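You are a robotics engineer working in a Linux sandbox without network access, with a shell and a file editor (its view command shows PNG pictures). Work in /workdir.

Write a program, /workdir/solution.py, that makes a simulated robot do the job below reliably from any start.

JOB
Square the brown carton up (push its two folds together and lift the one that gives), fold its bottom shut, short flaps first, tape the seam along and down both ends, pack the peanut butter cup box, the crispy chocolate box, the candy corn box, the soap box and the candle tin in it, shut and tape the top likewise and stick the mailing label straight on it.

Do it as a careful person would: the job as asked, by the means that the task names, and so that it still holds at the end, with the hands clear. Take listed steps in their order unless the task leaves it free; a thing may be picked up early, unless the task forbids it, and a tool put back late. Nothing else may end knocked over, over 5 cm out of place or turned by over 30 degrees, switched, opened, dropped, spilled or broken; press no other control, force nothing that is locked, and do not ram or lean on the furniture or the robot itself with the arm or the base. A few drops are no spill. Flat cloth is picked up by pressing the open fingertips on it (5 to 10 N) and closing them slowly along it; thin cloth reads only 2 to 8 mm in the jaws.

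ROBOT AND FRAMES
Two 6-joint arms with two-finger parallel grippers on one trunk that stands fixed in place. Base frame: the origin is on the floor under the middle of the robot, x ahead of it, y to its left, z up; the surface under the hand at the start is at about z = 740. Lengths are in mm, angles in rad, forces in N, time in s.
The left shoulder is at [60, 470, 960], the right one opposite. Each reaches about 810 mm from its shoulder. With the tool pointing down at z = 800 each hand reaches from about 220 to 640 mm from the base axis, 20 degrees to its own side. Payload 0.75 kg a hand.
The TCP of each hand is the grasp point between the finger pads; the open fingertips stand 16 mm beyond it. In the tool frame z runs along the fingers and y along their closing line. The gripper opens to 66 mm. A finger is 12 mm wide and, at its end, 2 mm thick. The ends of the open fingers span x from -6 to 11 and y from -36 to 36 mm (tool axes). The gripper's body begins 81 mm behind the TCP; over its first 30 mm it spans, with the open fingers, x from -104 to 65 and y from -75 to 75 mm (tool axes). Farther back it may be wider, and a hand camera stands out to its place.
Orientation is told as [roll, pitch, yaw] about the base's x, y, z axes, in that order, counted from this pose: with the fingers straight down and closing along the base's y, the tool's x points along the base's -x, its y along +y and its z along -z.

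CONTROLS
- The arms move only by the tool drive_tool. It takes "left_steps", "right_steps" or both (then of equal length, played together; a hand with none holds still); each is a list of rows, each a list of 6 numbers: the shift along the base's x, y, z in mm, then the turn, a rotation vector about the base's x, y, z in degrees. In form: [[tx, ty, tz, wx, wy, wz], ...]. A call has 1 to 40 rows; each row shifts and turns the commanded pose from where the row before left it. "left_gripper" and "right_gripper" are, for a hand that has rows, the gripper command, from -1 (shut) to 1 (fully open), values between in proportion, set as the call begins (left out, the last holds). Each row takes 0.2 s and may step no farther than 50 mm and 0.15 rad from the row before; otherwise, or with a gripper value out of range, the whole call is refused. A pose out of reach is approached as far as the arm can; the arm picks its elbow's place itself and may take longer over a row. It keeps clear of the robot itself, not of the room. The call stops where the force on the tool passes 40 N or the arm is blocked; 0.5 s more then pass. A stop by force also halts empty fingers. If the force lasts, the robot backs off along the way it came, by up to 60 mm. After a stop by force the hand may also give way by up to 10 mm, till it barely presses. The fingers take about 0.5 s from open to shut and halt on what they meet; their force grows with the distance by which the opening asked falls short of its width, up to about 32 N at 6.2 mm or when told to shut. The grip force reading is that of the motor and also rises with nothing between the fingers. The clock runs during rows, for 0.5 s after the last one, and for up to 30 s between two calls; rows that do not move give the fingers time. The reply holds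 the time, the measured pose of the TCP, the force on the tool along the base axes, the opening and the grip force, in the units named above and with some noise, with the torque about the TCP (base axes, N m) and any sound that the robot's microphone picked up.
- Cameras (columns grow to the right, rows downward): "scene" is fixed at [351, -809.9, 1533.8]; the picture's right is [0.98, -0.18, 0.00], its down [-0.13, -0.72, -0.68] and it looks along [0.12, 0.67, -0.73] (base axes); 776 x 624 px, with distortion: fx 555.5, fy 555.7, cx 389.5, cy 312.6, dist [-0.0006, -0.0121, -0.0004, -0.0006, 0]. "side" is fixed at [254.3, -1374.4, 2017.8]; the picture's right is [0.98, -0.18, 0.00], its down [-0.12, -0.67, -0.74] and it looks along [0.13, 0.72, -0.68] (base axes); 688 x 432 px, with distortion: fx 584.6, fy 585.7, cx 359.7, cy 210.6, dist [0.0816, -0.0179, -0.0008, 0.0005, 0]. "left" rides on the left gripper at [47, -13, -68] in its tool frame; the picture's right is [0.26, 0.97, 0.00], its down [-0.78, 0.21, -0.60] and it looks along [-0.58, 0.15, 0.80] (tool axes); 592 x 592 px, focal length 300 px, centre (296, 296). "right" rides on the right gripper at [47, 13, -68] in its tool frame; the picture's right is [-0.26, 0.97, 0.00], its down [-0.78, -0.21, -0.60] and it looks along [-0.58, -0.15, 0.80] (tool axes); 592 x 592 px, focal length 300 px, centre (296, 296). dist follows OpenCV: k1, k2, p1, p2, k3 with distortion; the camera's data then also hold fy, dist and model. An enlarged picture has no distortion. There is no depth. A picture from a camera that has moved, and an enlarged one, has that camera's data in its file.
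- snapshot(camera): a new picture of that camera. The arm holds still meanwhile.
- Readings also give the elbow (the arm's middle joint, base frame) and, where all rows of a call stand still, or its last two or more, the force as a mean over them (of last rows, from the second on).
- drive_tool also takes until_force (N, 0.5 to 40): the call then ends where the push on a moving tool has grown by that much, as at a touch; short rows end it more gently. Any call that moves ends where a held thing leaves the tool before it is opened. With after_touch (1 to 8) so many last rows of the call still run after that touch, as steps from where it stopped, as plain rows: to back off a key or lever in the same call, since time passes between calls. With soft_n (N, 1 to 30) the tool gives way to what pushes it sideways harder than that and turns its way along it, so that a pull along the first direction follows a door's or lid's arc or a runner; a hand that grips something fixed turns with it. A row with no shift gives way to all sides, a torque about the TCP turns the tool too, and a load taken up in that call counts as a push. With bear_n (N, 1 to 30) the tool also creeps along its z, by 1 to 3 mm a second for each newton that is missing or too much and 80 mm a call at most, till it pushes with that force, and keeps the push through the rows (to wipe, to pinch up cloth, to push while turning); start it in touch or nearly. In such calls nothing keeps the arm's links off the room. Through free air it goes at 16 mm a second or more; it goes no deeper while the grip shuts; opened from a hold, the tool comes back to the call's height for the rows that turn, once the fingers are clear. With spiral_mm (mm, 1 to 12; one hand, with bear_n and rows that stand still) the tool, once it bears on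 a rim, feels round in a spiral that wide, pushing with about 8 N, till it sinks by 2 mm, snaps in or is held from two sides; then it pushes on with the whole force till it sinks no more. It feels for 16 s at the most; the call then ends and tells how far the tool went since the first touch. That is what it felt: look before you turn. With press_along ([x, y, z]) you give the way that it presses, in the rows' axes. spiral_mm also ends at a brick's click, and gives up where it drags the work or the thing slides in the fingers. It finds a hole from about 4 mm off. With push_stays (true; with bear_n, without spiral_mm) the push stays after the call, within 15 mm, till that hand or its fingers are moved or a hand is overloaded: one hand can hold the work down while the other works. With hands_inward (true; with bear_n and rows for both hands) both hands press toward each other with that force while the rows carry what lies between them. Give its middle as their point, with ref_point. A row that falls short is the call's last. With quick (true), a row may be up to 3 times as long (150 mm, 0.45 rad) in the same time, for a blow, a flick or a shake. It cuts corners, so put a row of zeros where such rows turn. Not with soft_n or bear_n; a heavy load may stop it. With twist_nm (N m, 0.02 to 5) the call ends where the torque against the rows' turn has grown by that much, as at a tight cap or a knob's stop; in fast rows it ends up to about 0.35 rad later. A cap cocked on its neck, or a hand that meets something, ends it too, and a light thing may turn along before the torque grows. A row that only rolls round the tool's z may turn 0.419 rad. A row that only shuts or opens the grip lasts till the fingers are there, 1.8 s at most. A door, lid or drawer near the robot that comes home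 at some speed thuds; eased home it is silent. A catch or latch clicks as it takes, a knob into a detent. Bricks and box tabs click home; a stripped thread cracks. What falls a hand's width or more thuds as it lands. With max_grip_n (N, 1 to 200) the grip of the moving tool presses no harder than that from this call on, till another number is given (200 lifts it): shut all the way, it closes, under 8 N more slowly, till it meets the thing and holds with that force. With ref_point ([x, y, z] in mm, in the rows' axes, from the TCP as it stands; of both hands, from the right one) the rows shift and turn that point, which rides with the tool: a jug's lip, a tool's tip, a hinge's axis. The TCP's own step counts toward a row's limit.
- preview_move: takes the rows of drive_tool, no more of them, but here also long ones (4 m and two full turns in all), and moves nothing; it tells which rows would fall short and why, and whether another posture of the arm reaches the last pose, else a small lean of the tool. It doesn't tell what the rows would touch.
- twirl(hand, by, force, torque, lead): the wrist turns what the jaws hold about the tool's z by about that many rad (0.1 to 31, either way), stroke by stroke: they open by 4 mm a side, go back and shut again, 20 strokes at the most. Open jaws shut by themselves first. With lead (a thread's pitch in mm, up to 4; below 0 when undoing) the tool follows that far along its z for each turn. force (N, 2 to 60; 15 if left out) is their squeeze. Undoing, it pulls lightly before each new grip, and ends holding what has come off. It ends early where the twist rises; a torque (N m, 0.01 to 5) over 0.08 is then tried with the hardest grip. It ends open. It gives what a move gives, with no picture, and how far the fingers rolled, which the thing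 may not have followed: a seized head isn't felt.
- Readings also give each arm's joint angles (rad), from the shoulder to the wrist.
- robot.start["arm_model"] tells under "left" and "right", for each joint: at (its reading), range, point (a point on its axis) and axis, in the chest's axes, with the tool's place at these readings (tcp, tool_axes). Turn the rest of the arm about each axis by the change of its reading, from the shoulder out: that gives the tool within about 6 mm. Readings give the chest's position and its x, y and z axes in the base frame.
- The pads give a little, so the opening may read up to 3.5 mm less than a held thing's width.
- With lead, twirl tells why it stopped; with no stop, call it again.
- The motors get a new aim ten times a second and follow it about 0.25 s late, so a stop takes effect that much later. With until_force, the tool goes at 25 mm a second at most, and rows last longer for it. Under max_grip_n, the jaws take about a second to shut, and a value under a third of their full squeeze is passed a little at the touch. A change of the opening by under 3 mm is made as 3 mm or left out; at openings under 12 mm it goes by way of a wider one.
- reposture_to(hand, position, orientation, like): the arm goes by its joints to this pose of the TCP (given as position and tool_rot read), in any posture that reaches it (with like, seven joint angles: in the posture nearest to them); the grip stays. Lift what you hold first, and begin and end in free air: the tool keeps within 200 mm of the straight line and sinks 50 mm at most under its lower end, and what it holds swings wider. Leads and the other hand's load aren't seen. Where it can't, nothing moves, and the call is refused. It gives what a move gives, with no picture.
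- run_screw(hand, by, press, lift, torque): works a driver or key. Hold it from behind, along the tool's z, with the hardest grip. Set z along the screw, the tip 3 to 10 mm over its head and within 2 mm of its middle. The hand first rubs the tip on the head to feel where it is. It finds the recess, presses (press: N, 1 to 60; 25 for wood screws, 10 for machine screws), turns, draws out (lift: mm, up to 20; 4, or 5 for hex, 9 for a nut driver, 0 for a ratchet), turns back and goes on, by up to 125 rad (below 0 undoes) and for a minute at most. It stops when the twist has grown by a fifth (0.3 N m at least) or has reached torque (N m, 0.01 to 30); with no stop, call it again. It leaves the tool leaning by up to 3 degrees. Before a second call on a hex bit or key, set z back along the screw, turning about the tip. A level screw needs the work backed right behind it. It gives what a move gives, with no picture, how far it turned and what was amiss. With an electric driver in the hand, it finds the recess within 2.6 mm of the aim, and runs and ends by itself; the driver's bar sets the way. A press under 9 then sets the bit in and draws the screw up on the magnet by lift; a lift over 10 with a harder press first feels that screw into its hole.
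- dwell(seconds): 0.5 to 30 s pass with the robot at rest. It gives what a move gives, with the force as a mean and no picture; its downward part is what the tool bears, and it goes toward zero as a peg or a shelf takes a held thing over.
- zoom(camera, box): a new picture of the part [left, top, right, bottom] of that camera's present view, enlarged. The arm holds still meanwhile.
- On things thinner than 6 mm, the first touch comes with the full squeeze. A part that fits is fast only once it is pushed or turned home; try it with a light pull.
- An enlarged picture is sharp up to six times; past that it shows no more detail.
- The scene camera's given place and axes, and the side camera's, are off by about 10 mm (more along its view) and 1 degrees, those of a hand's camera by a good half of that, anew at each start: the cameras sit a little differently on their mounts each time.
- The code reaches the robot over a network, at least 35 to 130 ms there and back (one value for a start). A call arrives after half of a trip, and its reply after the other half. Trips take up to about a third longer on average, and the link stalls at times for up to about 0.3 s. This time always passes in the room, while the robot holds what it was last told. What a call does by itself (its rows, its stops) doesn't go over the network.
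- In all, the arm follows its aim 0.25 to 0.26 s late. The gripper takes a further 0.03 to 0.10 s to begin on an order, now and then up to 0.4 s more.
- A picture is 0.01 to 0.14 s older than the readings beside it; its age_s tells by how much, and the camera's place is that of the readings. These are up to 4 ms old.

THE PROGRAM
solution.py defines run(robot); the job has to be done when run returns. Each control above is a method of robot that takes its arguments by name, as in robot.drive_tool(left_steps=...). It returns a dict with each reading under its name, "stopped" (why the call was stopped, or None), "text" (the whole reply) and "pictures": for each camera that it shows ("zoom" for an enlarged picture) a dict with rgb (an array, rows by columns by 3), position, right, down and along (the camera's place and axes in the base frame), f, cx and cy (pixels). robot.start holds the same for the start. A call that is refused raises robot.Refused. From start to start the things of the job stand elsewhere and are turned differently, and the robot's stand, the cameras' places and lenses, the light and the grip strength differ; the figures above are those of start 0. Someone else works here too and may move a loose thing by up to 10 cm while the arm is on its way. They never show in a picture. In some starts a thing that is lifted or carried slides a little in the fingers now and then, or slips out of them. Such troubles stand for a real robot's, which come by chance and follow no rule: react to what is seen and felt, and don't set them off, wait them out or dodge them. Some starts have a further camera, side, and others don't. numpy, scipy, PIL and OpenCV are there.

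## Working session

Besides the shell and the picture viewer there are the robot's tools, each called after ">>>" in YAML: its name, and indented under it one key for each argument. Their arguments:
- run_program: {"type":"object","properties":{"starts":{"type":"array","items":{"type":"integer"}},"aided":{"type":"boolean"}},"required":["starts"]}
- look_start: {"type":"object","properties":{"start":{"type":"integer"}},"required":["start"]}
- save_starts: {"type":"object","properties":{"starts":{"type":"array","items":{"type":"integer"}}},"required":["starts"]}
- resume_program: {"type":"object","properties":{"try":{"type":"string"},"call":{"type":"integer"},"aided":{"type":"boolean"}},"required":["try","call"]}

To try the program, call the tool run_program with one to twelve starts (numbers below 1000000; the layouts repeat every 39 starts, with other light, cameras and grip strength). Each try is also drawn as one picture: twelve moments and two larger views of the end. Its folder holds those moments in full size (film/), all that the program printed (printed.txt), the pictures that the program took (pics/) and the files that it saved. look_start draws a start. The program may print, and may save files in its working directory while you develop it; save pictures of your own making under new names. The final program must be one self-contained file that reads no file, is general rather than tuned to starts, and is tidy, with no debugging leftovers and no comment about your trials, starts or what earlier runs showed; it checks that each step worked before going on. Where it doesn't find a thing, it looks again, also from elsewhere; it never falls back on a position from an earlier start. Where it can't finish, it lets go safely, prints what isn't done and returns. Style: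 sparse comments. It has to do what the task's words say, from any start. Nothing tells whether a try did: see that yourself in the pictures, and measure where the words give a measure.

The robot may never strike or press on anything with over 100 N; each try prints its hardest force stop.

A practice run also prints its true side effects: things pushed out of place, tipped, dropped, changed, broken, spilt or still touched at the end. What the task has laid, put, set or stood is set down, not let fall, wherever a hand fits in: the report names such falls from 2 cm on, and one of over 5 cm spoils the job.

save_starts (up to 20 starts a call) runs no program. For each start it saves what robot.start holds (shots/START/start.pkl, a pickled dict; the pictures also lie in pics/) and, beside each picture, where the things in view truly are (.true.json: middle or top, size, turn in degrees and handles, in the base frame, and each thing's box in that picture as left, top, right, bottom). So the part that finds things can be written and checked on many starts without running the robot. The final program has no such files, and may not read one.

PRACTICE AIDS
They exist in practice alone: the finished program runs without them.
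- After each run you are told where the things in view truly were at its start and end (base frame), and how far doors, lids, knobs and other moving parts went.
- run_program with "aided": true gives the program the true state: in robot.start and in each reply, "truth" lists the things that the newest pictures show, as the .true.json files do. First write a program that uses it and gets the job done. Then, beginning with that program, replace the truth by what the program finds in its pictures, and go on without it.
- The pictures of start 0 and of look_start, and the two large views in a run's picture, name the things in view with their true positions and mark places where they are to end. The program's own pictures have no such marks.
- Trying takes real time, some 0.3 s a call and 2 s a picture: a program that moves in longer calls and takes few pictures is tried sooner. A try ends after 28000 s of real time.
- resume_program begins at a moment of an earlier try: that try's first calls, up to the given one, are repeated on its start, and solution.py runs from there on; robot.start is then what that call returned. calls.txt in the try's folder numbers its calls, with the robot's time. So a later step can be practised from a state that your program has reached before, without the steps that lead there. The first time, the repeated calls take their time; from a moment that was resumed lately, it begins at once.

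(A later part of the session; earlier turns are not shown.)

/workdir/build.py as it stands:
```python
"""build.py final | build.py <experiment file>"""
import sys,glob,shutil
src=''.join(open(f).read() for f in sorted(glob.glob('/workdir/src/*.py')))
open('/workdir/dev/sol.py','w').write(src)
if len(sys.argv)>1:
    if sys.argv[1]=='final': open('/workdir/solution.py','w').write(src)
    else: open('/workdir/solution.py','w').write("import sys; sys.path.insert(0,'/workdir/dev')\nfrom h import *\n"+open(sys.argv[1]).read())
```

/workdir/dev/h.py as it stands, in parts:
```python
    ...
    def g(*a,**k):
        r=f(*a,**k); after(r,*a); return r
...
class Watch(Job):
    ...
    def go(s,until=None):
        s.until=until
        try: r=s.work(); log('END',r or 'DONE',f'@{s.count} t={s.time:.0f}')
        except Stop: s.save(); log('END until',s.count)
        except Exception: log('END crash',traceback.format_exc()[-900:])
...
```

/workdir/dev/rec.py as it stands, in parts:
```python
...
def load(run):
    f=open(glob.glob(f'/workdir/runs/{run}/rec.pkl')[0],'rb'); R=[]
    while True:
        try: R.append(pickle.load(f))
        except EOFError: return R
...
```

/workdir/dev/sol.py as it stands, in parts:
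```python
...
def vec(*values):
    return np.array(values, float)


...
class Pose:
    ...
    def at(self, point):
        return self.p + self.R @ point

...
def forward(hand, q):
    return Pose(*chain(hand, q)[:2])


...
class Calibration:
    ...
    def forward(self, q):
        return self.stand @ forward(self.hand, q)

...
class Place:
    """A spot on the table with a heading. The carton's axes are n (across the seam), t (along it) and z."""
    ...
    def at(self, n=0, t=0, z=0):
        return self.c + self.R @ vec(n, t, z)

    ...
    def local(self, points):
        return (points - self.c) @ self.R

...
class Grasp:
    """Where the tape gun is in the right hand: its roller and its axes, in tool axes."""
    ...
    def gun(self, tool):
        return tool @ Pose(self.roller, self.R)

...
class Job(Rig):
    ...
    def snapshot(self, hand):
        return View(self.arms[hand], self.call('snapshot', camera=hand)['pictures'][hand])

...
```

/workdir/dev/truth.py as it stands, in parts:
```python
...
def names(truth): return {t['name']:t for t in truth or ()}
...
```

```bash
cd /workdir && cat dev/h.py | head -90; cat exp/full.py exp/r4.py; cat dev/rec.py
```

```text
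"""harness: the real Job with logs; with aided runs also errors against the truth"""
import re,sys,os,pickle,time,traceback
from sol import *
import sol
from truth import *
np.set_printoptions(precision=1, suppress=True, linewidth=220)
LOG=open('log.txt','a')
def log(*a): print(*a,file=LOG,flush=True)
sol.print=lambda *a: (log('  PRINT',*a),print(*a))
NOW=[None]
Place.__repr__=lambda s: f'({s.c[0]:.1f}, {s.c[1]:.1f}) turned {s.yaw:.1f}'
def rigid(A,B):
    a,b=A@(1,1j),B@(1,1j); r=((b-b.mean())*(a-a.mean()).conj()).sum(); r/=abs(r); t=b.mean()-r*a.mean()
    return Place(t.real,t.imag,np.degrees(np.angle(r)))
def carry(F,p): return Place(*F.world(p.c)[:2],p.yaw+F.yaw)
def wrapped(name,after):
    f=getattr(sol,name)
    def g(*a,**k):
        r=f(*a,**k); after(r,*a); return r
    setattr(sol,name,g)
def _found(p,views,model,guess,reach,turn,name,*a):
    s=NOW[0]
    if not s.bench:
        sup=min(support(views,m,p) for m in [model,*model.parts])
        if sup<(a[0] if a else .36)+.12: log(f'  weak {name} s{sup:.2f}')
        return
    T=s.seen; t=next((t for t in TREATS if t.name==name),None)
    q=true_treat(T,t) if t else true_gun(T) if name=='tape gun' else true_label(T)
    e=''
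    if q and s.F: q=carry(s.F,q); d=q.local(p.c)[:2]; y=wrap(p.yaw-q.yaw,180)*(name!='candle tin'); e=f'err{d} {y:.1f}' if norm(d)>3.5 or abs(y)>2 or 'label' in name else ''
    sup=support(views,model,p); mv=norm(p.c-guess.c)
    if e or mv>6 or sup<0.55 or s.verbose: log(f'  [{s.count}] {name[:9]} moved{guess.local(p.c)[:2]} {wrap(p.yaw-guess.yaw,180):.0f} s{sup:.2f}',e)
wrapped('found',_found)
wrapped('grasp_in',lambda g,*a: log(f'  grasp {g.pivot:.1f} {g.slide}'))
wrapped('hold_in',lambda h,*a: log('  hold',h.p-ON_LABEL.p,f'{np.degrees(to_rotvec(h.R@ON_LABEL.R.T))}'))
wrapped('bare_spots',lambda n,*a: log('  bare',n))
wrapped('fitted_carton',lambda r,*a: setattr(NOW[0],'share',max(r[1],NOW[0].share)))
class Stop(Exception): pass
class Watch(Job):
    verbose=False; until=None; F=None; share=0; peeks=False
    def __init__(s,robot,run=None,call=0):
        os.makedirs('st',exist_ok=True); os.makedirs('vw',exist_ok=True); s.count=call; s.seen={}; s.all={}; s.time=0; s.sounds=[]; NOW[0]=s
        if run: s.__dict__.update(pickle.load(open(f'/workdir/runs/{run}/st/{call}','rb'))); s.robot=robot
        else:
            Job.__init__(s,robot); s.cams={c:{**{k:v for k,v in p.items() if k!='rgb'},'shape':p['rgb'].shape} for c,p in robot.start['pictures'].items()}
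        s.reply=robot.start
    def save(s): pickle.dump({k:v for k,v in s.__dict__.items() if k not in('robot','reply','until','verbose','peeks')},open(f'st/{s.count}','wb'))
    def drive(s,paths,**k):
        try: Job.drive(s,paths,**k)
        finally:
            with open('rec.pkl','ab') as f:
                fr=[x for x in traceback.extract_stack() if x.filename.endswith('sol.py') and x.name in vars(Job)]
                for h in paths:
                    a=s.arms[h]; g=paths[h][-1]
                    pickle.dump(dict(n=s.count,h=h,q=a.angles,tip=a.tip,goal=g.at(a.point),F=g.F,R=a.pose.R,GR=g.R,force=s.reply.get(h+'_force'),opening=a.opening,trim=a.trim,heard=s.reply.get('heard'),
                        box=s.box and s.box.values,where='/'.join(x.name for x in fr[-2:]),line=fr[-1].lineno if fr else 0,t=s.time),f)
    def call(s,control,**k):
        r=Job.call(s,control,**k); s.count+=1
        if control!='snapshot': s.reply=r; s.time=r['time']; s.seen={}
        s.seen.update(names(r.get('truth'))); s.all.update(s.seen); s.truth=r.get('truth')
        if r.get('stopped'): log('  STOP',s.count,'/'.join(x.name for x in traceback.extract_stack() if x.name in vars(Job) and x.name[:4]!='work'),r['stopped'][:110])
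        if control!='snapshot':
            odd=[l for l in r['text'].split('\n') if l.strip() and not re.match(r'(time|left_|right_|(left|right) joints allow|chest|heard|truth|stopped in|stops so far)',l.strip())]
            if odd and not r.get('stopped'): log('  TEXT',s.count,'/'.join(x.name for x in traceback.extract_stack() if x.name in vars(Job) and x.name[:4]!='work'),' / '.join(odd).replace('out of reach, approached as far as the arm can','OOR')[:170])
            if s.verbose: open('texts.txt','a').write(f"#{s.count} {[k for k in r]}\n{r['text']}\n")
        if r.get('heard'): s.sounds.append(f"{s.count}:{r['heard'].replace('rip','r').replace(', ','').replace('snap','S')}")
        return r
    def snapshot(s,h):
        v=Job.snapshot(s,h); v.n=s.count
        pickle.dump(({k:x for k,x in v.__dict__.items() if k!='rgb'},s.truth,s.carton,s.expected,s.kinds),open(f'vw/{s.count:03d}','wb')); return v
    def inspect(s):
        s.share=0; e=s.expected; kinds=s.kinds
        try: V=Job.inspect(s)
        except Trouble: log('  unseen',f's{s.share:.2f}'); raise
        c=s.carton; T=s.seen
        if s.F is None and s.all:
            A=s.all; Q=[(true_treat(A,t),p) for t,p in s.bench.treats.items()]+[(true_label(A),s.bench.label),(true_box(A,'flat',None)[0],e.place)]
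            Q=[(a.c[:2],b.c[:2]) for a,b in Q if a]; s.F=rigid(*map(np.array,zip(*Q))); log('  frame',s.F,'edge',s.bench.edge)
        o=f'  [{s.count}] {c.shape[:4]} {c.place.values} d{e.place.local(c.place.c)[:2]} {c.place.yaw-e.place.yaw:.0f} sl{c.slant:.0f} '+' '.join(f'{k[0][0]}{k[1][0].upper()}{c.angles[k]:.0f}' for k in FLAPS if k[0] in kinds)+f' s{s.share:.2f}'+'*'*(len(V)//2-1)
        try: r=s.F and true_box(T,c.shape,c.place)
        except Exception: r=None
        if r:
            q=carry(s.F,r[0]); d=q.local(c.place.c)[:2]; y=wrap(c.place.yaw-q.yaw,180); w=T.get(C+' left wall',{}).get('now',c.slant)
            if norm(d)>3 or abs(y)>1.5 or min(abs(w-c.slant),abs(180-w-c.slant))>4: o+=f' ERR{d} {y:.1f} wall{w:.0f}'
            o+=''.join(f' TRUE {k[0][0]}{k[1][0].upper()}{v:.0f}' for k,v in r[1].items() if k[0] in kinds and abs(v-c.angles[k])>5 and not(k[0]=='long' and v>85))
        if norm(e.place.c-c.place.c)>2 or kinds or 'ERR' in o or s.share<.3 or s.verbose: log(o)
        return V
    def work_on(s,name,action):
        if s.until and s.until in name and not s.attempt: raise Stop
        s.save(); log(f'-- {name}{" #%d"%s.attempt*bool(s.attempt)} @{s.count} t={s.time:.0f}'); s.sounds=[]
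def run(robot):
    Watch(robot).go()
from h import *
def run(robot):
    Watch(robot,'111_start136',226).go(until='pack')
"""rec.py RUN first last [l|r]: tip and error in the carton's axes"""
import sys,pickle; sys.path.insert(0,'/workdir/dev')
from sol import *
import glob
np.set_printoptions(precision=1, suppress=True, linewidth=220)
def load(run):
    f=open(glob.glob(f'/workdir/runs/{run}/rec.pkl')[0],'rb'); R=[]
    while True:
        try: R.append(pickle.load(f))
        except EOFError: return R
if __name__=='__main__':
    lo,hi=map(int,sys.argv[2:4])
    for r in load(sys.argv[1]):
        if lo<=r['n']<=hi and r['h'][0] in ''.join(sys.argv[4:5] or 'lr'):
            b=Place(*r['box']); I=lambda v:np.round(v).astype(int)
            print(r['n'],r['h'][0],r['where'].split('/')[-1],I(b.local(r['goal'])),'e',(r['tip']-r['goal'])@b.R,'r%.0f'%np.degrees(norm(to_rotvec(r['R']@r['GR'].T))),'F',I(r['F']@b.R),'read',I(np.array(r['force'])@b.R),'o%.0f'%r['opening'],*([(r['q']*100).round().astype(int)] if 'q' in sys.argv[5:] else []),r['heard'] or '')
```

```bash
cd /workdir && cat > exp/t1.py <<'EOF'
def run(robot):
    Watch(robot).go(until='lay the carton')
EOF
sed -n 90,120p dev/h.py; python3 build.py exp/t1.py; cat > dev/t27.py <<'EOF'
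"""seam ends in all recorded passes"""
import sys,glob; sys.path.insert(0,'/workdir/dev')
from rec import *
for d in sorted(glob.glob('/workdir/runs/*/rec.pkl')):
    run=d.split('/')[-2]
    if int(run[:3])<int(sys.argv[1]): continue
    R=[r for r in load(run) if r['h']=='right' and r['where'].endswith('roll') and r['box'] is not None]
    cur=[]
    for r in R:
        b=Place(*r['box']); g=b.local(r['goal']); F=r['F']@b.R
        if F[2]<-5 or cur and g[1]>0 and g[1]<150 and g[2]>cur[-1][0][2]+3: cur.append((g,(r['tip']-r['goal'])@b.R,F,r['heard'] or '',r['opening']))
        if cur and (g[1]>140):
            n=np.cumsum([c[3].count('rip') for c in cur]); S=sum('snap' in c[3] for c in cur)
            print(run[:3],run[9:],'bot' if cur[0][0][2]>900 else 'top',' '.join(f'{c[0][1]:.0f}:{k}[{c[1][0]:.0f},{c[1][1]:.0f},{c[1][2]:.0f}]' for c,k in zip(cur,n) if 70<c[0][1]<140),'snap'*S); cur=[]
EOF
./py dev/t27.py 110 | cut -c1-130 | head -90
```

```text
        s.save(); log(f'-- {name}{" #%d"%s.attempt*bool(s.attempt)} @{s.count} t={s.time:.0f}'); s.sounds=[]
        r=Job.work_on(s,name,action)
        if s.sounds: log('  heard',' '.join(s.sounds)[:500])
        if s.peeks: s.peek(name.replace(' ','_').replace("'",''))
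        return r
    def let_go(s):
        s.status('let_go'); Job.let_go(s)
    def go(s,until=None):
        s.until=until
        try: r=s.work(); log('END',r or 'DONE',f'@{s.count} t={s.time:.0f}')
        except Stop: s.save(); log('END until',s.count)
        except Exception: log('END crash',traceback.format_exc()[-900:])
    def status(s,tag='',hands=HANDS):
        t=f'  [{s.count}] {tag}'
        for h in hands:
            a=s.arms[h]; t+=f' | {h[0]} {a.tip} e{-a.error} F{np.array(s.reply.get(h+"_force",0))} o{a.opening}'
        log(t)
    def peek(s,tag='',cam='scene',at=(430,0,830),r=330):
        c=s.cams[cam]; P=(vec(*at)-c['position'])@np.column_stack([c['right'],c['down'],c['along']]); u=P[:2]/P[2]*c['f']+(c['cx'],c['cy']); k=r*c['f']/norm(P); H,W=c['shape'][:2]
        box=[int(max(0,u[0]-k)),int(max(0,u[1]-k*.8)),int(min(W,u[0]+k)),int(min(H,u[1]+k*.8))]
        r=s.robot.zoom(camera=cam,box=box); s.count+=1
        cv2.imwrite(f'p{s.count:03d}_{tag}.png',r['pictures']['zoom']['rgb'][:,:,::-1]); s.seen.update(names(r.get('truth')))
110 117 bot 80:8[1,-1,-0] 82:8[1,-4,-0] 84:8[1,-4,-0] 114:10[-0,-6,-1] 116:10[0,-7,1] 118:10[-0,5,0] 
110 117 bot 80:9[1,-4,-2] 82:9[0,-5,-2] 84:9[0,-3,-2] 114:11[1,-1,-2] 116:11[-1,-0,-5] 118:11[5,-0,-2] 
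110 117 top 80:10[1,-6,-1] 114:12[-1,-5,-2] 
110 124 bot 80:10[0,-3,-0] 114:12[0,-6,-1] 
110 124 top 80:9[1,-5,-3] 82:9[1,-5,-3] 84:9[1,-2,-2] 114:11[1,-1,-3] 116:11[0,-2,-4] 118:11[1,-3,-3] 
110 127 bot 80:10[-0,-1,-1] 114:12[1,-4,-2] 
110 127 top 80:8[-1,-5,-0] 82:8[-1,-6,-1] 84:8[-0,-6,-1] 114:10[0,-4,-2] 116:10[1,-4,-1] 118:10[0,-5,-2] 
110 129 bot 80:9[1,-6,-0] 82:9[0,-7,-1] 84:9[0,-7,-1] 114:11[0,-3,-2] 116:11[-1,-0,-3] 118:11[2,3,-6] 
110 129 top 80:9[0,-3,-2] 82:9[1,-5,-0] 84:9[1,-5,-1] 114:11[-0,-6,-1] 116:11[-1,-6,-2] 118:11[-0,-5,-4] 
110 137 bot 80:10[1,-5,-1] 114:12[1,-4,-2] 
110 137 top 80:10[1,-4,-2] 114:12[1,-6,-4] 
110 151 bot 80:9[1,-4,-3] 82:9[1,-4,-3] 84:9[-0,-4,-3] 114:11[1,-1,-3] 116:11[1,-3,-3] 118:11[0,-5,-4] 
110 151 top 80:9[1,-5,-2] 82:9[1,-5,-2] 84:9[1,-6,-2] 114:11[-0,-5,-2] 116:11[0,-8,-2] 118:11[0,-7,-2] 
110 153 bot 80:9[-0,-7,-0] 82:9[0,-9,0] 84:9[-1,-8,-0] 114:11[1,-7,0] 116:11[1,-9,-0] 118:11[1,-6,-1] 
110 153 top 80:10[1,-5,-1] 114:12[1,-6,-0] 
111 118 bot 80:10[0,-3,-2] 114:12[1,-1,-2] 
111 118 top 80:10[0,-4,-1] 114:12[1,-4,-1] 
111 122 bot 80:9[-0,-5,-1] 82:9[-0,-6,-1] 84:9[1,-4,-2] 114:11[1,-4,-1] 116:11[1,-4,-2] 118:11[-0,1,-5] 
111 122 top 80:10[1,-4,-2] 114:12[1,-3,-2] 
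111 125 bot 80:10[2,-6,-1] 114:12[1,-5,-0] 
111 125 top 80:10[1,-6,-1] 114:12[0,-7,-1] 
111 128 bot 80:10[1,-5,-0] 114:12[1,-7,-0] 
111 128 top 80:9[0,-6,-0] 82:9[1,-8,-1] 84:9[0,-8,-1] 114:11[1,-6,-1] 116:11[-0,-6,-0] 118:11[0,-6,-1] 
111 130 bot 80:9[2,-2,-1] 82:9[1,-2,-1] 84:9[0,-2,-2] 114:11[-1,-1,-2] 116:11[-1,-2,-2] 118:11[1,-1,-2] 
111 130 top 80:10[2,-3,-1] 114:12[1,-5,-1] 
111 131 bot 80:9[1,-6,-0] 82:9[1,-8,0] 84:9[1,-8,-0] 114:11[-1,-5,-1] 116:11[-0,-6,-1] 118:11[1,-5,-2] 
111 131 top 80:10[1,-5,0] 114:12[1,-5,-0] 
111 132 bot 80:9[0,-2,-1] 82:9[-0,-2,-2] 84:9[-0,-2,-2] 114:11[-0,-0,-4] 116:11[0,-2,-4] 118:11[-2,3,-7] 
111 132 top 80:10[-1,-5,-1] 114:12[-1,-3,-3] 
111 133 bot 80:10[0,-7,-0] 114:12[1,-5,-0] 
111 133 top 80:9[1,-8,0] 82:9[1,-9,-0] 84:9[1,-8,0] 114:11[1,-8,-0] 116:11[-0,-7,-0] 118:11[0,-8,-1] 
111 134 bot 80:10[0,-5,-1] 114:12[-1,-5,-0] 
111 134 top 80:10[2,-6,-1] 114:12[1,-5,-1] 
111 136 bot 80:10[3,0,-0] 114:12[0,-3,-1] 
111 136 top 80:10[1,-2,1] 114:12[1,-1,0] 
111 138 bot 80:9[1,-5,-1] 82:9[1,-6,-0] 84:9[-0,-4,-1] 114:11[0,-1,-3] 116:11[-1,0,-4] 118:11[3,-4,-3] 
111 138 top 80:10[2,-5,-1] 114:12[-0,-5,-3] 
111 140 bot 80:9[-0,-7,0] 82:9[-0,-8,1] 84:9[1,-4,0] 114:11[2,-3,1] 116:11[0,-3,-0] 118:11[-1,-2,-1] 
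111 140 top 80:10[1,-8,-1] 114:12[1,-3,-3] 
113 135 bot 80:10[-1,-5,0] 114:12[1,-4,-0] 
113 135 top 80:10[2,-3,1] 114:12[-1,-5,-1] 
113 141 bot 80:10[1,-4,-1] 114:12[1,-3,-1] 
113 141 top 80:9[-0,-4,-2] 82:9[0,-6,-2] 84:9[1,-5,-3] 114:11[1,-4,-4] 116:11[1,-2,-6] 118:11[0,-7,-3] 
113 142 bot 80:9[-0,-7,1] 82:9[1,-9,1] 84:9[1,-7,1] 114:11[-1,-6,0] 116:11[-0,-7,-0] 118:11[1,-4,-2] 
113 142 top 80:9[0,-5,-1] 82:9[0,-7,-2] 84:9[0,-7,-2] 114:11[1,-2,-1] 116:11[1,-5,-2] 118:11[0,-5,-2] 
113 144 bot 80:9[0,-6,-1] 82:9[-2,-3,-3] 84:9[1,0,-4] 114:11[0,-6,1] 116:11[-0,-6,-0] 118:11[1,0,-0] 
113 144 top 80:9[1,-4,-0] 82:9[-0,-5,-2] 84:9[1,-5,-2] 114:11[-1,-5,-1] 116:11[-0,-7,-2] 118:11[1,-1,-6] 
113 145 bot 80:9[2,-5,-0] 82:9[1,-6,-1] 84:9[1,-6,-1] 114:10[-0,-8,-1] 116:11[0,-9,-2] 118:11[1,-6,-1] 
113 145 top 80:10[1,-4,-1] 114:12[1,-4,-2] 
113 146 bot 80:10[0,-6,-1] 114:12[1,-5,-1] 
113 146 top 80:10[1,-6,-1] 114:12[1,-4,-0] 
113 147 bot 80:10[0,-6,-0] 114:12[1,-4,-0] 
113 147 top 80:9[-0,-6,-1] 82:9[1,-6,-1] 84:9[0,-5,-1] 114:11[1,-5,-1] 116:11[1,-5,-1] 118:11[-0,-1,-2] 
113 148 bot 80:10[0,-5,1] 114:11[-0,-5,-0] 116:12[-1,-3,-0] 
113 148 top 80:9[2,-6,-1] 82:9[0,-6,-1] 84:9[-0,-8,-1] 114:11[0,-4,-2] 116:11[-0,-1,-3] 118:11[-0,2,-5] 
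113 149 bot 80:10[1,-4,-0] 114:12[-0,-3,-2] 
113 149 top 80:10[1,-6,-2] 114:12[2,-6,-2] 
113 150 bot 80:9[-0,-4,-1] 82:9[1,-5,-1] 84:9[0,-4,-1] 114:11[1,-5,-1] 116:11[1,-6,-2] 118:11[1,-4,-2] 
113 150 top 80:10[1,-6,-2] 114:12[1,-2,-2] 
113 154 bot 80:10[2,-5,-1] 114:12[1,-3,-2] 
113 154 top 80:10[0,-4,-1] 114:12[1,-4,-2] 
113 155 bot 80:9[-0,-2,-2] 82:9[2,-4,-2] 84:9[2,-3,-2] 114:11[-1,-3,-3] 116:11[-0,-5,-3] 118:11[-0,-5,-3] 
113 155 top 80:10[1,-5,-1] 114:12[1,-4,-0] 
116 158 bot 80:8[-1,-4,-1] 82:8[-1,-5,-2] 84:8[1,-5,-1] 114:10[1,-2,-1] 116:10[1,-4,-2] 118:10[-1,-3,-2] 
116 158 top 80:10[-1,-2,-1] 114:12[2,-1,-2] 
116 164 bot 80:8[2,-8,3] 82:8[1,-8,2] 84:8[-1,-8,2] 114:9[1,-6,1] 116:10[0,-8,1] 118:10[-0,-7,2] 
116 164 top 80:10[-0,-8,1] 114:11[1,-9,1] 116:12[2,-6,0] 
116 43 bot 80:9[0,-5,-1] 82:9[0,-6,-1] 84:9[0,-4,-1] 114:11[0,-2,-2] 116:11[1,-0,-2] 118:11[2,-3,-1] 
116 43 top 80:10[-0,-7,-0] 114:12[2,-6,-1] 
116 46 bot 80:10[0,-5,-1] 114:12[1,-3,-2] 
116 46 top 80:10[2,-6,-1] 114:12[-0,-5,-1] 
116 48 bot 80:10[-0,-7,1] 114:12[1,-6,1] 
116 48 top 80:10[1,-6,-0] 114:12[-0,-5,-1] 
116 49 bot 80:10[1,-4,-0] 114:12[1,-4,-1] 
116 49 top 80:10[0,-3,-2] 114:12[-0,-2,-2] 
116 58 bot 80:9[1,-4,-2] 82:9[1,-4,-1] 84:9[1,-4,-2] 114:11[0,-3,-3] 116:11[1,1,-2] 118:11[2,1,1] 
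116 58 top 80:10[-1,-4,-2] 114:11[0,-4,-2] 116:11[0,-3,-4] 118:11[1,0,-6] 
116 68 bot 80:10[-2,-5,-1] 114:12[-0,-2,-1] 
116 68 top 80:10[1,-5,-2] 114:12[0,-4,-3] 
```

>>> run_program:
  starts: [190,191]
  aided: true

```text
start 190: the program ran to its end; ended at 406 s after 186 calls; force stops 0; side effects: none; picture: runs/119_start190/film.png
truly, at the start (base frame, mm): brown carton middle [364.0, 151.0, 742.0], turned -66.0 degrees; peanut butter cup box middle [626.0, 501.0, 760.0], turned -10.0 degrees; brown carton inside top [323.0, 133.0, 829.0], turned -66.0 degrees; crispy chocolate box middle [611.0, 409.0, 759.0], turned -8.0 degrees; candy corn box middle [493.0, 523.0, 761.0], turned -13.0 degrees; soap box middle [482.0, 431.0, 761.0], turned -10.0 degrees; candle tin middle [397.0, 484.0, 764.0], turned -100.0 degrees; mailing label middle [448.0, -359.0, 821.0], turned -80.0 degrees; brown carton back bottom flap middle [348.0, -43.0, 752.0], turned to 0.0 degrees (shut 90.0, open 0.0); brown carton front bottom flap middle [278.0, 112.0, 742.0], turned to -0.0 degrees (shut 90.0, open 0.0); brown carton left bottom flap middle [267.0, 146.0, 749.0], turned to 0.0 degrees (shut 90.0, open 0.0); brown carton right bottom flap middle [366.0, -73.0, 745.0], turned to 0.2 degrees (shut 90.0, open 0.0); brown carton back wall middle [433.0, -4.0, 752.0], turned to 178.0 degrees (shut 90.0, open 0.0); brown carton left wall middle [349.0, 183.0, 749.0], turned to 2.0 degrees (shut 90.0, open 0.0); treat board middle [525.0, 472.0, 743.0], turned -100.0 degrees; brown carton right wall middle [448.0, -36.0, 745.0], turned to 2.0 degrees (shut 90.0, open 0.0)
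truly, at the end (base frame, mm): brown carton middle [304.0, -66.0, 876.0], turned -22.0 degrees; peanut butter cup box middle [626.0, 501.0, 760.0], turned -10.0 degrees; brown carton inside top [337.0, 14.0, 921.0], turned -22.0 degrees; crispy chocolate box middle [611.0, 409.0, 759.0], turned -8.0 degrees; candy corn box middle [493.0, 523.0, 761.0], turned -13.0 degrees; soap box middle [482.0, 431.0, 761.0], turned -10.0 degrees; candle tin middle [397.0, 484.0, 764.0], turned -100.0 degrees; mailing label middle [448.0, -359.0, 821.0], turned -80.0 degrees; brown carton right bottom flap middle [414.0, -16.0, 920.0], turned to 94.5 degrees (shut 90.0, open 0.0); brown carton left bottom flap middle [266.0, 41.0, 921.0], turned to 93.5 degrees (shut 90.0, open 0.0); brown carton right wall middle [453.0, -33.0, 876.0], turned to 87.7 degrees (shut 90.0, open 0.0); brown carton left wall middle [227.0, 59.0, 876.0], turned to 87.7 degrees (shut 90.0, open 0.0); brown carton front bottom flap middle [321.0, -26.0, 927.0], turned to 90.3 degrees (shut 90.0, open 0.0); brown carton back bottom flap middle [359.0, 52.0, 927.0], turned to 90.4 degrees (shut 90.0, open 0.0); brown carton back wall middle [376.0, 92.0, 876.0], turned to 92.3 degrees (shut 90.0, open 0.0); brown carton left top flap middle [227.0, 59.0, 787.0], turned to 0.0 degrees (shut 90.0, open 0.0)
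truly, parts that move: brown carton back bottom flap turns from 90 (shut) to 0 (open) degrees: 0 at the start, -0.7 to 90.5 on the way, 90.4 at the end; brown carton front bottom flap turns from 90 (shut) to 0 (open) degrees: -0 at the start, -0 to 90.5 on the way, 90.3 at the end; brown carton left bottom flap turns from 90 (shut) to 0 (open) degrees: 0 at the start, -0.7 to 154 on the way, 93.5 at the end; brown carton right bottom flap turns from 90 (shut) to 0 (open) degrees: 0.2 at the start, -0.2 to 155.6 on the way, 94.5 at the end; brown carton back wall turns from 90 (shut) to 0 (open) degrees: 178 at the start, 45 to 178 on the way, 92.3 at the end; brown carton left wall turns from 90 (shut) to 0 (open) degrees: 2 at the start, 2 to 135 on the way, 87.7 at the end; brown carton right wall turns from 90 (shut) to 0 (open) degrees: 2 at the start, 2 to 135 on the way, 87.7 at the end; brown carton left top flap turns from 90 (shut) to 0 (open) degrees: 0 at the start, 0 to 0 on the way, 0 at the end

start 191: the program ran to its end; ended at 435 s after 197 calls; force stops 0; side effects: none; picture: runs/119_start191/film.png
truly, at the start (base frame, mm): brown carton middle [489.0, 175.0, 742.0], turned -90.0 degrees; peanut butter cup box middle [438.0, 590.0, 760.0], turned 101.0 degrees; brown carton inside top [444.0, 175.0, 828.0], turned -90.0 degrees; crispy chocolate box middle [529.0, 609.0, 759.0], turned 103.0 degrees; candy corn box middle [465.0, 458.0, 761.0], turned 98.0 degrees; soap box middle [555.0, 481.0, 761.0], turned 101.0 degrees; candle tin middle [536.0, 383.0, 764.0], turned 11.0 degrees; mailing label middle [514.0, -369.0, 821.0], turned -90.0 degrees; brown carton back bottom flap middle [395.0, 5.0, 752.0],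 turned to 0.0 degrees (shut 90.0, open 0.0); brown carton right bottom flap middle [399.0, -30.0, 745.0], turned to -0.0 degrees (shut 90.0, open 0.0); brown carton front bottom flap middle [395.0, 175.0, 742.0], turned to 0.0 degrees (shut 90.0, open 0.0); brown carton left bottom flap middle [399.0, 210.0, 749.0], turned to 0.0 degrees (shut 90.0, open 0.0); brown carton back wall middle [489.0, 5.0, 752.0], turned to 178.0 degrees (shut 90.0, open 0.0); brown carton right wall middle [489.0, -30.0, 745.0], turned to 2.0 degrees (shut 90.0, open 0.0); brown carton left wall middle [489.0, 210.0, 749.0], turned to 2.0 degrees (shut 90.0, open 0.0); brown carton back top flap middle [583.0, 5.0, 752.0], turned to 0.0 degrees (shut 90.0, open 0.0)
truly, at the end (base frame, mm): brown carton middle [335.0, -85.0, 876.0], turned -30.0 degrees; peanut butter cup box middle [438.0, 590.0, 760.0], turned 101.0 degrees; brown carton inside top [379.0, -10.0, 921.0], turned -30.0 degrees; crispy chocolate box middle [529.0, 609.0, 759.0], turned 103.0 degrees; candy corn box middle [465.0, 458.0, 761.0], turned 98.0 degrees; soap box middle [555.0, 481.0, 761.0], turned 101.0 degrees; candle tin middle [536.0, 383.0, 764.0], turned 11.0 degrees; mailing label middle [514.0, -369.0, 821.0], turned -90.0 degrees; brown carton right bottom flap middle [450.0, -50.0, 922.0], turned to 91.5 degrees (shut 90.0, open 0.0); brown carton left bottom flap middle [313.0, 27.0, 921.0], turned to 92.4 degrees (shut 90.0, open 0.0); brown carton left wall middle [276.0, 50.0, 876.0], turned to 87.7 degrees (shut 90.0, open 0.0); brown carton right wall middle [487.0, -73.0, 876.0], turned to 87.7 degrees (shut 90.0, open 0.0); brown carton front bottom flap middle [357.0, -48.0, 927.0],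 turned to 90.3 degrees (shut 90.0, open 0.0); brown carton back bottom flap middle [406.0, 24.0, 927.0], turned to 90.3 degrees (shut 90.0, open 0.0); black tape gun middle [511.0, -228.0, 775.0], turned -1.0 degrees; brown carton left top flap middle [276.0, 50.0, 787.0], turned to -0.6 degrees (shut 90.0, open 0.0)
truly, parts that move: brown carton back bottom flap turns from 90 (shut) to 0 (open) degrees: 0 at the start, 0 to 90.4 on the way, 90.3 at the end; brown carton right bottom flap turns from 90 (shut) to 0 (open) degrees: -0 at the start, -0 to 150.7 on the way, 91.5 at the end; brown carton front bottom flap turns from 90 (shut) to 0 (open) degrees: 0 at the start, 0 to 90.4 on the way, 90.3 at the end; brown carton left bottom flap turns from 90 (shut) to 0 (open) degrees: 0 at the start, -0.1 to 153 on the way, 92.4 at the end; brown carton back wall turns from 90 (shut) to 0 (open) degrees: 178 at the start, 45 to 178 on the way, 92.3 at the end; brown carton right wall turns from 90 (shut) to 0 (open) degrees: 2 at the start, 2 to 135 on the way, 87.7 at the end; brown carton left wall turns from 90 (shut) to 0 (open) degrees: 2 at the start, 2 to 135 on the way, 87.7 at the end; brown carton back top flap turns from 90 (shut) to 0 (open) degrees: 0 at the start, -0.7 to 1.4 on the way, -0 at the end
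```

```bash
cd /workdir && ./sm 119; ./py dev/t27.py 119; ./lg 119_start190 "grasp\|heard\|bott"; ./py dev/rec.py 119_start190 140 165 r
```

```text
=== 190 L34
 grasp 9.9 [4. 0. 0.] r r r r r rr r r r rr rr r r r S END until 186
=== 191 L35
 weak carton s0.35 grasp 10.5 [2. 0. 3.5] r r r r r r rr r rr r r r r r S END until 197
119 190 bot 80:9[1,-3,-3] 82:9[3,-2,-5] 84:9[2,-3,-3] 114:11[-0,-6,-1] 116:11[-0,-7,-1] 118:11[0,-6,-1] 
119 191 bot 80:9[1,-2,-2] 82:9[0,-2,-2] 84:9[-0,-3,-2] 114:10[-2,10,-6] 116:10[-2,9,-6] 118:10[-1,7,-6] 
-- stand it bottom up @60 t=125
  [73] bott [382.4  -1.1   1.4] d[-2.6 -1.1] 1 sl88  s0.40
-- fold the bottom's short flaps @73 t=158
  [83] bott [383.7  -1.1   2.1] d[ 1.2 -0. ] 1 sl88 sL93 sR94 s0.39
-- fold the bottom's long flaps @83 t=196
  [93] bott [384.5  -1.9  10. ] d[ 0.8 -0.9] 8 sl88 lL54 lR52 s0.39
-- tape the bottom @93 t=228
  grasp 9.9 [4. 0. 0.]
  [183] bott [338.2   8.8  67.1] d[-1.   1.3] 0 sl88 lL78 lR74 s0.41
  heard 122:r 126:r 129:r 134:r 137:r 142:rr 145:r 146:r 148:r 151:rr 154:rr 165:r 167:r 168:r 169:S
142 r roll [  0 -20 942] e [ 1.5 -6.5 -1.1] r1 F [ 0  0 -9] read [4 0 5] o22 rip, rip
143 r roll [  0 -18 942] e [ 1.2 -8.3  0.1] r1 F [  0   0 -10] read [ 5 -1 10] o22 
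144 r roll [  0 -16 942] e [ 0.7 -8.9 -1.6] r1 F [  0   0 -12] read [ 5 -1  9] o22 
145 r roll [  0  15 942] e [-4.5 -9.3 -1.6] r1 F [ 0  0 -9] read [-3 -2  4] o22 rip
146 r roll [  0  17 942] e [-1.5 -5.7 -2.3] r1 F [  0   0 -10] read [-5 -2  3] o22 rip
147 r roll [  0  19 942] e [-1.1 -7.8 -1.7] r1 F [  0   0 -12] read [-4 -2  3] o22 
148 r roll [  0  50 942] e [ 1.9 -4.4 -1.4] r1 F [ 0  0 -9] read [-5 -2  2] o22 rip
149 r roll [  0  52 942] e [-0.9 -4.9 -1.5] r1 F [  0   0 -10] read [3 0 7] o22 
150 r roll [  0  54 942] e [-0.9 -7.2 -2.6] r1 F [  0   0 -12] read [-5 -3  5] o22 
151 r roll [  0  80 942] e [ 1.2 -3.5 -3. ] r1 F [ 0  0 -9] read [-4 -3  1] o22 rip, rip
152 r roll [  0  82 942] e [ 3.1 -1.7 -4.6] r1 F [  0   0 -10] read [ 0 -1  4] o23 
153 r roll [  0  84 941] e [ 2.3 -3.4 -3. ] r1 F [  0   0 -12] read [-1 -1  5] o23 
154 r roll [  0 114 942] e [-0.2 -6.  -0.8] r1 F [ 0  0 -9] read [-5 -4  3] o23 rip, rip
155 r roll [  0 116 942] e [-0.3 -7.5 -1.1] r2 F [  0   0 -10] read [-4 -3  3] o23 
156 r roll [  0 118 942] e [ 0.  -5.7 -1. ] r2 F [  0   0 -12] read [-3 -4  3] o23 
157 r roll [  0 148 950] e [ 1.8 -2.9  1.2] r0 F [0 0 0] read [-6 -4 -7] o22 
158 r face_wall [  0 147 917] e [-0.2 -3.6 -0.9] r1 F [0 0 0] read [ 0  0 -2] o22 
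159 r face_wall [  0 147 917] e [ 0.8 -4.1  3.9] r2 F [0 0 0] read [-5 -3 -4] o22 
160 r face_wall [  0 147 917] e [1.6 0.7 1.1] r1 F [0 0 0] read [-7 -5 -6] o22 
164 r roll [  0 139 917] e [ 1.1  1.6 -1.3] r1 F [0 0 0] read [ 9  5 -4] o22 
165 r roll [  0 136 917] e [  2.4 -12.3   2.7] r2 F [ 0 -5  0] read [ 5  6 -4] o23 rip
```

```bash
cd /workdir && python3 - <<'EOF'
for r,a,b in (('118_start190',105,192),('118_start191',105,190)):
    L=[l.split() for l in open(f'runs/{r}/calls.txt')]
    print(r,' '.join(f"{l[0]}:{float(l[1])-float(p[1]):.1f}{'' if l[3]=='drive_tool' else l[3][0].upper()}" for p,l in zip(L[a-1:b],L[a:b])))
L=[l.split() for l in open(f'runs/119_start190/calls.txt')]
print(' '.join(f"{l[0]}:{float(l[1])-float(p[1]):.1f}{'' if l[3]=='drive_tool' else l[3][0].upper()}" for p,l in zip(L[129:170],L[130:170])))
EOF
cat dev/truth.py | head -40
```

```text
118_start190 106:1.4 107:1.6 108:0.7 109:0.8 110:1.4 111:1.7 112:3.8 113:8.8 114:2.3 115:0.1S 116:0.1S 117:1.8 118:1.0 119:2.2 120:1.3 121:0.8 122:0.9 123:1.0 124:1.4 125:0.8 126:1.1 127:1.4 128:0.8 129:0.7 130:3.8 131:1.8 132:1.4 133:2.1 134:2.6 135:2.2 136:3.0 137:2.6 138:2.6 139:0.8 140:0.7 141:2.6 142:0.8 143:0.8 144:2.1 145:0.8 146:1.0 147:2.4 148:0.7 149:0.8 150:3.0 151:1.7 152:4.8 153:1.2 154:1.5 155:1.0 156:1.1 157:2.8 158:1.1 159:0.8 160:0.8 161:1.2 162:0.7 163:0.8 164:2.6 165:1.4 166:2.3 167:5.2 168:5.0 169:8.6 170:2.7 171:2.6 172:0.8 173:1.5 174:2.5 175:1.6 176:5.2 177:0.0S 178:0.2S 179:7.4 180:0.1S 181:0.1S 182:0.8 183:1.2 184:1.6 185:0.8 186:0.8 187:4.6 188:0.0S 189:0.1S 190:4.6 191:1.6 192:0.9
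118_start191 106:0.2S 107:7.0 108:0.1S 109:1.6 110:0.9 111:0.8 112:0.1S 113:1.3 114:1.6 115:0.9 116:0.8 117:1.2 118:1.9 119:3.8 120:8.7 121:2.6 122:0.1S 123:0.2S 124:1.9 125:1.1 126:2.2 127:1.2 128:0.9 129:1.0 130:1.1 131:1.4 132:1.7 133:3.4 134:1.9 135:1.5 136:2.2 137:2.7 138:2.2 139:2.8 140:2.7 141:2.6 142:2.7 143:2.4 144:2.8 145:0.9 146:0.8 147:3.0 148:1.9 149:4.8 150:1.2 151:0.9 152:1.4 153:1.0 154:1.0 155:2.3 156:1.0 157:1.4 158:2.5 159:1.4 160:2.4 161:5.3 162:5.2 163:8.7 164:2.8 165:0.8 166:2.7 167:0.8 168:1.6 169:2.5 170:1.6 171:5.4 172:0.1S 173:0.2S 174:6.6 175:0.1S 176:0.2S 177:0.9 178:1.2 179:1.7 180:0.8 181:0.8 182:3.9 183:0.1S 184:0.2S 185:4.4 186:1.6 187:0.9 188:1.4 189:2.7 190:1.2
131:1.4 132:1.0 133:1.0 134:2.2 135:0.7 136:0.8 137:2.4 138:0.7 139:0.8 140:2.2 141:3.0 142:2.6 143:0.8 144:0.8 145:2.5 146:0.8 147:0.8 148:2.6 149:0.8 150:0.7 151:2.2 152:0.8 153:0.9 154:2.4 155:0.8 156:0.9 157:3.0 158:1.9 159:0.8 160:0.8 161:4.7 162:1.2 163:1.4 164:1.0 165:0.9 166:2.4 167:1.0 168:1.3 169:2.4 170:1.4
"""true state from truth lists"""
from sol import *
def names(truth): return {t['name']:t for t in truth or ()}
C='brown carton'
def walls(T):
    W={k:vec(*T[n]['centre']) for k,n in(('front',C),('back',C+' back wall'),('left',C+' left wall'),('right',C+' right wall')) if n in T}
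    return W
def true_box(T,shape,guess):
    """place, angles; None if the truth is not complete"""
    W=walls(T)
    if shape=='flat':
        if C not in T: return None
        return Place(*T[C]['centre'][:2],T[C]['yaw']+90).moved(0,-85),{}
    if not('left' in W and 'right' in W): return None
    c=(W['left']+W['right'])/2; t=W['left']-W['right']; yaw=guess.yaw+wrap(bearing(t)-90-guess.yaw,180)
    box=Place(c[0],c[1],yaw); A={}
    if shape in RIM:
        end='bottom' if shape=='bottom up' else 'top'
        for side,kind in(('left','short'),('right','short'),('front','long'),('back','long')):
            f=T.get(f'{C} {side} {end} flap')
            if f is None: return None
            p=box.local(vec(*f['pivot'])); A[kind,'left' if p[1 if kind=='short' else 0]>0 else 'right']=f['now']
    else:
        if C+' left wall' in T: A['wall','left']=T[C+' left wall']['now']
    return box,A
def true_gun(T):
    g=T.get('black tape gun')
    return g and Place(*g['centre'][:2],g['yaw']).moved(141,-50)
def true_label(T):
    g=T.get('mailing label')
    return g and Place(*g['centre'][:2],g['yaw']+90)
def true_treat(T,t):
    g=T.get(t.name)
    return g and Place(*g['centre'][:2],g['yaw'])
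```

```bash
cd /workdir && cat > exp/p1.py <<'EOF'
def run(robot):
    s=robot.start
    print({k:s[k] for k in s if k.startswith('right_') and 'elbow' not in k})
    T={}
    for c in ('scene','right','left'):
        r=robot.snapshot(camera=c); T.update(names(r.get('truth')))
    print(T.get('black tape gun')); print([(n,T[n]['centre'],T[n]['yaw']) for n in T if 'wall' in n or n==C])
    c=r=robot.start['pictures'] if 0 else None
    c=robot.snapshot(camera='scene')['pictures']['scene']
    P=(vec(340,80,930)-c['position'])@np.column_stack([c['right'],c['down'],c['along']]); u=P[:2]/P[2]*c['f']+(c['cx'],c['cy']); k=70
    r=robot.zoom(camera='scene',box=[int(u[0]-k),int(u[1]-k),int(u[0]+k),int(u[1]+k)])
    cv2.imwrite('z.png',r['pictures']['zoom']['rgb'][:,:,::-1])
EOF
python3 build.py exp/p1.py
```

```text
(no output)
```

>>> resume_program:
  try: "118_start190"
  call: 149
  aided: true

```text
start 190: the program crashed; ended at 330 s after 3 calls; force stops 0; side effects: parcel gun is still touched; picture: runs/120_start190/film.png
truly, at the start (base frame, mm): brown carton middle [364.0, 151.0, 742.0], turned -66.0 degrees; peanut butter cup box middle [626.0, 501.0, 760.0], turned -10.0 degrees; brown carton inside top [323.0, 133.0, 829.0], turned -66.0 degrees; crispy chocolate box middle [611.0, 409.0, 759.0], turned -8.0 degrees; candy corn box middle [493.0, 523.0, 761.0], turned -13.0 degrees; soap box middle [482.0, 431.0, 761.0], turned -10.0 degrees; candle tin middle [397.0, 484.0, 764.0], turned -100.0 degrees; mailing label middle [448.0, -359.0, 821.0], turned -80.0 degrees; brown carton back bottom flap middle [348.0, -43.0, 752.0], turned to 0.0 degrees (shut 90.0, open 0.0); brown carton front bottom flap middle [278.0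, 112.0, 742.0], turned to -0.0 degrees (shut 90.0, open 0.0); brown carton left bottom flap middle [267.0, 146.0, 749.0], turned to 0.0 degrees (shut 90.0, open 0.0); brown carton right bottom flap middle [366.0, -73.0, 745.0], turned to 0.2 degrees (shut 90.0, open 0.0); brown carton back wall middle [433.0, -4.0, 752.0], turned to 178.0 degrees (shut 90.0, open 0.0); brown carton left wall middle [349.0, 183.0, 749.0], turned to 2.0 degrees (shut 90.0, open 0.0); treat board middle [525.0, 472.0, 743.0], turned -100.0 degrees; brown carton right wall middle [448.0, -36.0, 745.0], turned to 2.0 degrees (shut 90.0, open 0.0)
truly, at the end (base frame, mm): brown carton middle [303.0, -66.0, 877.0], turned -22.0 degrees; peanut butter cup box middle [626.0, 501.0, 760.0], turned -10.0 degrees; brown carton inside top [336.0, 14.0, 922.0], turned -22.0 degrees; crispy chocolate box middle [611.0, 409.0, 759.0], turned -8.0 degrees; candy corn box middle [493.0, 523.0, 761.0], turned -13.0 degrees; soap box middle [482.0, 431.0, 761.0], turned -10.0 degrees; candle tin middle [397.0, 484.0, 764.0], turned -100.0 degrees; mailing label middle [448.0, -359.0, 821.0], turned -80.0 degrees; black tape gun middle [195.0, 69.0, 1085.0], turned -29.0 degrees; brown carton left bottom flap middle [266.0, 41.0, 920.0], turned to 93.9 degrees (shut 90.0, open 0.0); brown carton left wall middle [227.0, 59.0, 876.0], turned to 87.7 degrees (shut 90.0, open 0.0); brown carton front bottom flap middle [319.0, -26.0, 928.0], turned to 90.3 degrees (shut 90.0, open 0.0); brown carton back bottom flap middle [359.0, 52.0, 928.0], turned to 90.4 degrees (shut 90.0, open 0.0); brown carton back wall middle [375.0, 92.0, 877.0], turned to 92.3 degrees (shut 90.0, open 0.0); brown carton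 right bottom flap middle [413.0, -16.0, 921.0], turned to 94.0 degrees (shut 90.0, open 0.0); brown carton left top flap middle [227.0, 59.0, 786.0], turned to -0.0 degrees (shut 90.0, open 0.0)
truly, parts that move: brown carton back bottom flap turns from 90 (shut) to 0 (open) degrees: 0 at the start, -1.2 to 90.4 on the way, 90.4 at the end; brown carton front bottom flap turns from 90 (shut) to 0 (open) degrees: -0 at the start, -0 to 90.5 on the way, 90.3 at the end; brown carton left bottom flap turns from 90 (shut) to 0 (open) degrees: 0 at the start, -0.3 to 154.9 on the way, 93.9 at the end; brown carton right bottom flap turns from 90 (shut) to 0 (open) degrees: 0.2 at the start, 0 to 155.2 on the way, 94 at the end; brown carton back wall turns from 90 (shut) to 0 (open) degrees: 178 at the start, 45 to 178 on the way, 92.3 at the end; brown carton left wall turns from 90 (shut) to 0 (open) degrees: 2 at the start, 2 to 135 on the way, 87.7 at the end; brown carton right wall turns from 90 (shut) to 0 (open) degrees: 2 at the start, 2 to 135 on the way, 87.7 at the end; brown carton left top flap turns from 90 (shut) to 0 (open) degrees: 0 at the start, 0 to 0 on the way, -0 at the end
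{'right_position': [156.9, 99.9, 1107.3], 'right_tool_rot': [-0.55, -0.644, 1.499], 'right_force': [1.8, -2.5, 5.4], 'right_ft_torque': [-0.3, -0.72, 0.11], 'right_opening': 23.4, 'right_grip_force': 20.7, 'right_joint angles': [1.6, 0.424, 0.0, 1.031, -0.665, 1.187, 0.384]}
{'name': 'black tape gun', 'centre': [195.0, 69.0, 1085.0], 'size': [307.0, 125.0, 58.0], 'yaw': -29.0, 'tilt': 86, 'foot_top_z': [922.0, 1247.0], 'handles': [[134.0, 101.0, 1151.0]]}
Traceback (most recent call last):
  File "solution.py", line 9, in run
    print(T.get('black tape gun')); print([(n,T[n]['centre'],T[n]['yaw']) for n in T if 'wall' in n or n==C])
                                                             ~~~~^^^^^^^
KeyError: 'yaw'
```

```bash
cd /workdir && sed -n '/^class Arm/,/^class Rig/p' src/b_rig.py; sed -n '/def correct/,/def settle/p' src/b_rig.py; sed -n '/^def grasp_in/,/^def /p' src/e2_finding.py
```

```text
class Arm:
    """Turns true poses into commands, allowing for the joints' offsets, softness and friction."""

    def __init__(self, hand, reply):
        self.hand = hand
        self.true = Calibration(hand)
        self.point, self.loads = TIP, []
        self.read(reply)
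        self.restart()

    def read(self, reply):
        self.angles = np.delete(reply[self.hand + '_joint angles'], 2)
        self.opening = reply[self.hand + '_opening']
        self.reading = Pose(reply[self.hand + '_position'],
                            Rotation.from_euler('xyz', reply[self.hand + '_tool_rot']).as_matrix() @ DOWN)

    def restart(self):
        self.sent, self.goal, self.q = self.reading, self.pose, self.angles + self.true.offsets
        self.lead, self.trim, self.adrift = np.zeros(6), ZERO, True

    def recalibrate(self, true):
        self.q, self.true = self.q + true.offsets - self.true.offsets, true
        self.goal = true.forward(self.q)

    @property
    def pose(self):
        return self.true.forward(self.angles + self.true.offsets)

    @property
    def tip(self):
        return self.pose.at(self.point)

    @property
    def error(self):
        return self.goal.at(self.point) - self.tip

    @property
    def skew(self):
        return np.degrees(norm(to_rotvec(self.goal.R @ self.pose.R.T)))

    def command(self, goal, q):
        """The push is cut down where a joint would give so far that the arm counts as blocked."""
        for share in steps(1, 0.5, 0.04):
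            give = deflection(self.hand, q, self.loads + [(-share * goal.F, self.point)])
            ahead = self.lead * (FRICTION + GEAR_LOSS * np.abs(give)) - give
            if np.abs(ahead[:5]).max() < 0.105:
                break
        return forward(self.hand, q + ahead - self.true.offsets)

    def check(self, path):
        q = self.q
        for goal in path:
            q = self.true.inverse(goal, q)
            if joint_room(q) < -0.05 or stretch(self.hand, goal) > REACH + 30:
                raise Trouble(f'the {self.hand} hand cannot reach {goal.p.round()}')

    def row(self, goal):
        q = self.true.inverse(goal + self.trim, self.q)
        self.lead = np.where(np.abs(q - self.q) > 0.0015, np.sign(q - self.q), self.lead)
        self.goal, self.q = goal, q
        command = self.command(goal, q)
        row = np.r_[command.p - self.sent.p, np.degrees(to_rotvec(command.R @ self.sent.R.T))]
        row /= max(1, norm(row[:3]) / 49.5, norm(row[3:]) / 8.5)
        row = np.r_[row[:3].round(1), row[3:].round(2)]
        self.sent = Pose(self.sent.p + row[:3], from_rotvec(np.radians(row[3:])) @ self.sent.R)
        return row.tolist()

    def between(self, a, b, share):
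        R = from_rotvec(to_rotvec(b.R @ a.R.T) * share) @ a.R
        start = a.at(self.point)
        return placed(start + (b.at(self.point) - start) * share, R, a.F + (b.F - a.F) * share, self.point)


def by_hand(make):
    return {h: make(h) for h in HANDS}


class Rig:
    def correct(self, hand, axes=np.eye(3), gain=0.7):
        """Takes a part of the present error along the given axes into the coming rows."""
        arm, axes = self.arms[hand], np.reshape(axes, (-1, 3))
        arm.trim = np.clip(arm.trim + gain * axes.T @ (axes @ arm.error), -20, 20)

    def settle(self, hands, tolerance=2.0, axes=np.eye(3)):
def grasp_in(views, tool):
    def grasp(turn, x, z):
        return Grasp(0.6 * turn, vec(x, 0, z))
    values, share = best_pose(views, held_gun_model(), lambda *values: grasp(*values).gun(tool), vec(14, 5, 4))
    if share < 0.3:
        raise Trouble('the tape gun does not sit in the hand as it should')
    return grasp(*values)


def hold_in(views, tool):
```

```bash
cd /workdir && cat > /tmp/p.py <<'EOF'
import sys,pickle; sys.path.insert(0,'/workdir/dev')
from sol import *
np.set_printoptions(precision=1, suppress=True, linewidth=220)
import __main__
S=pickle.load(open('/workdir/runs/119_start190/st/93','rb')); a=S['arms']['right']
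q=np.delete([1.6, 0.424, 0.0, 1.031, -0.665, 1.187, 0.384],2)
tool=a.true.forward(q+a.true.offsets); g=Grasp(9.9,vec(4,0,0),4.3*1.2)
box=Place(338.2,8.8,67.1)
print('roller',box.local(tool.at(g.roller)))
G=g.gun(tool); print('gun centre',G.at(vec(-141,50,0)),'handle',G.at(vec(-230,33,0)), 'axes',(box.R.T@G.R).round(2)*100)
print(S['F'].values)
EOF
./py /tmp/p.py
```

```text
roller [ -3.2 119.8 939.9]
gun centre [ 193.4   69.3 1084.8] handle [ 135.8   96.8 1149.1] axes [[  -3.   -3. -100.]
 [ -56.  -83.    4.]
 [ -83.   56.    1.]]
[-1.6 -0.4 -0.5]
```

```bash
cd /workdir && cat > exp/p1.py <<'EOF'
def run(robot):
    s=robot.start
    S=pickle.load(open('/workdir/runs/119_start190/st/93','rb')); a=S['arms']['right']
    q=np.delete(s['right_joint angles'],2); tool=a.true.forward(q+a.true.offsets); g=Grasp(9.9,vec(4,0,0),4.3*1.2); box=Place(338.2,8.8,67.1)
    print('roller',box.local(tool.at(g.roller)),s['right_opening'],s.get('heard'),s['right_force'],s['text'][-300:])
EOF
python3 build.py exp/p1.py
```

```text
(no output)
```

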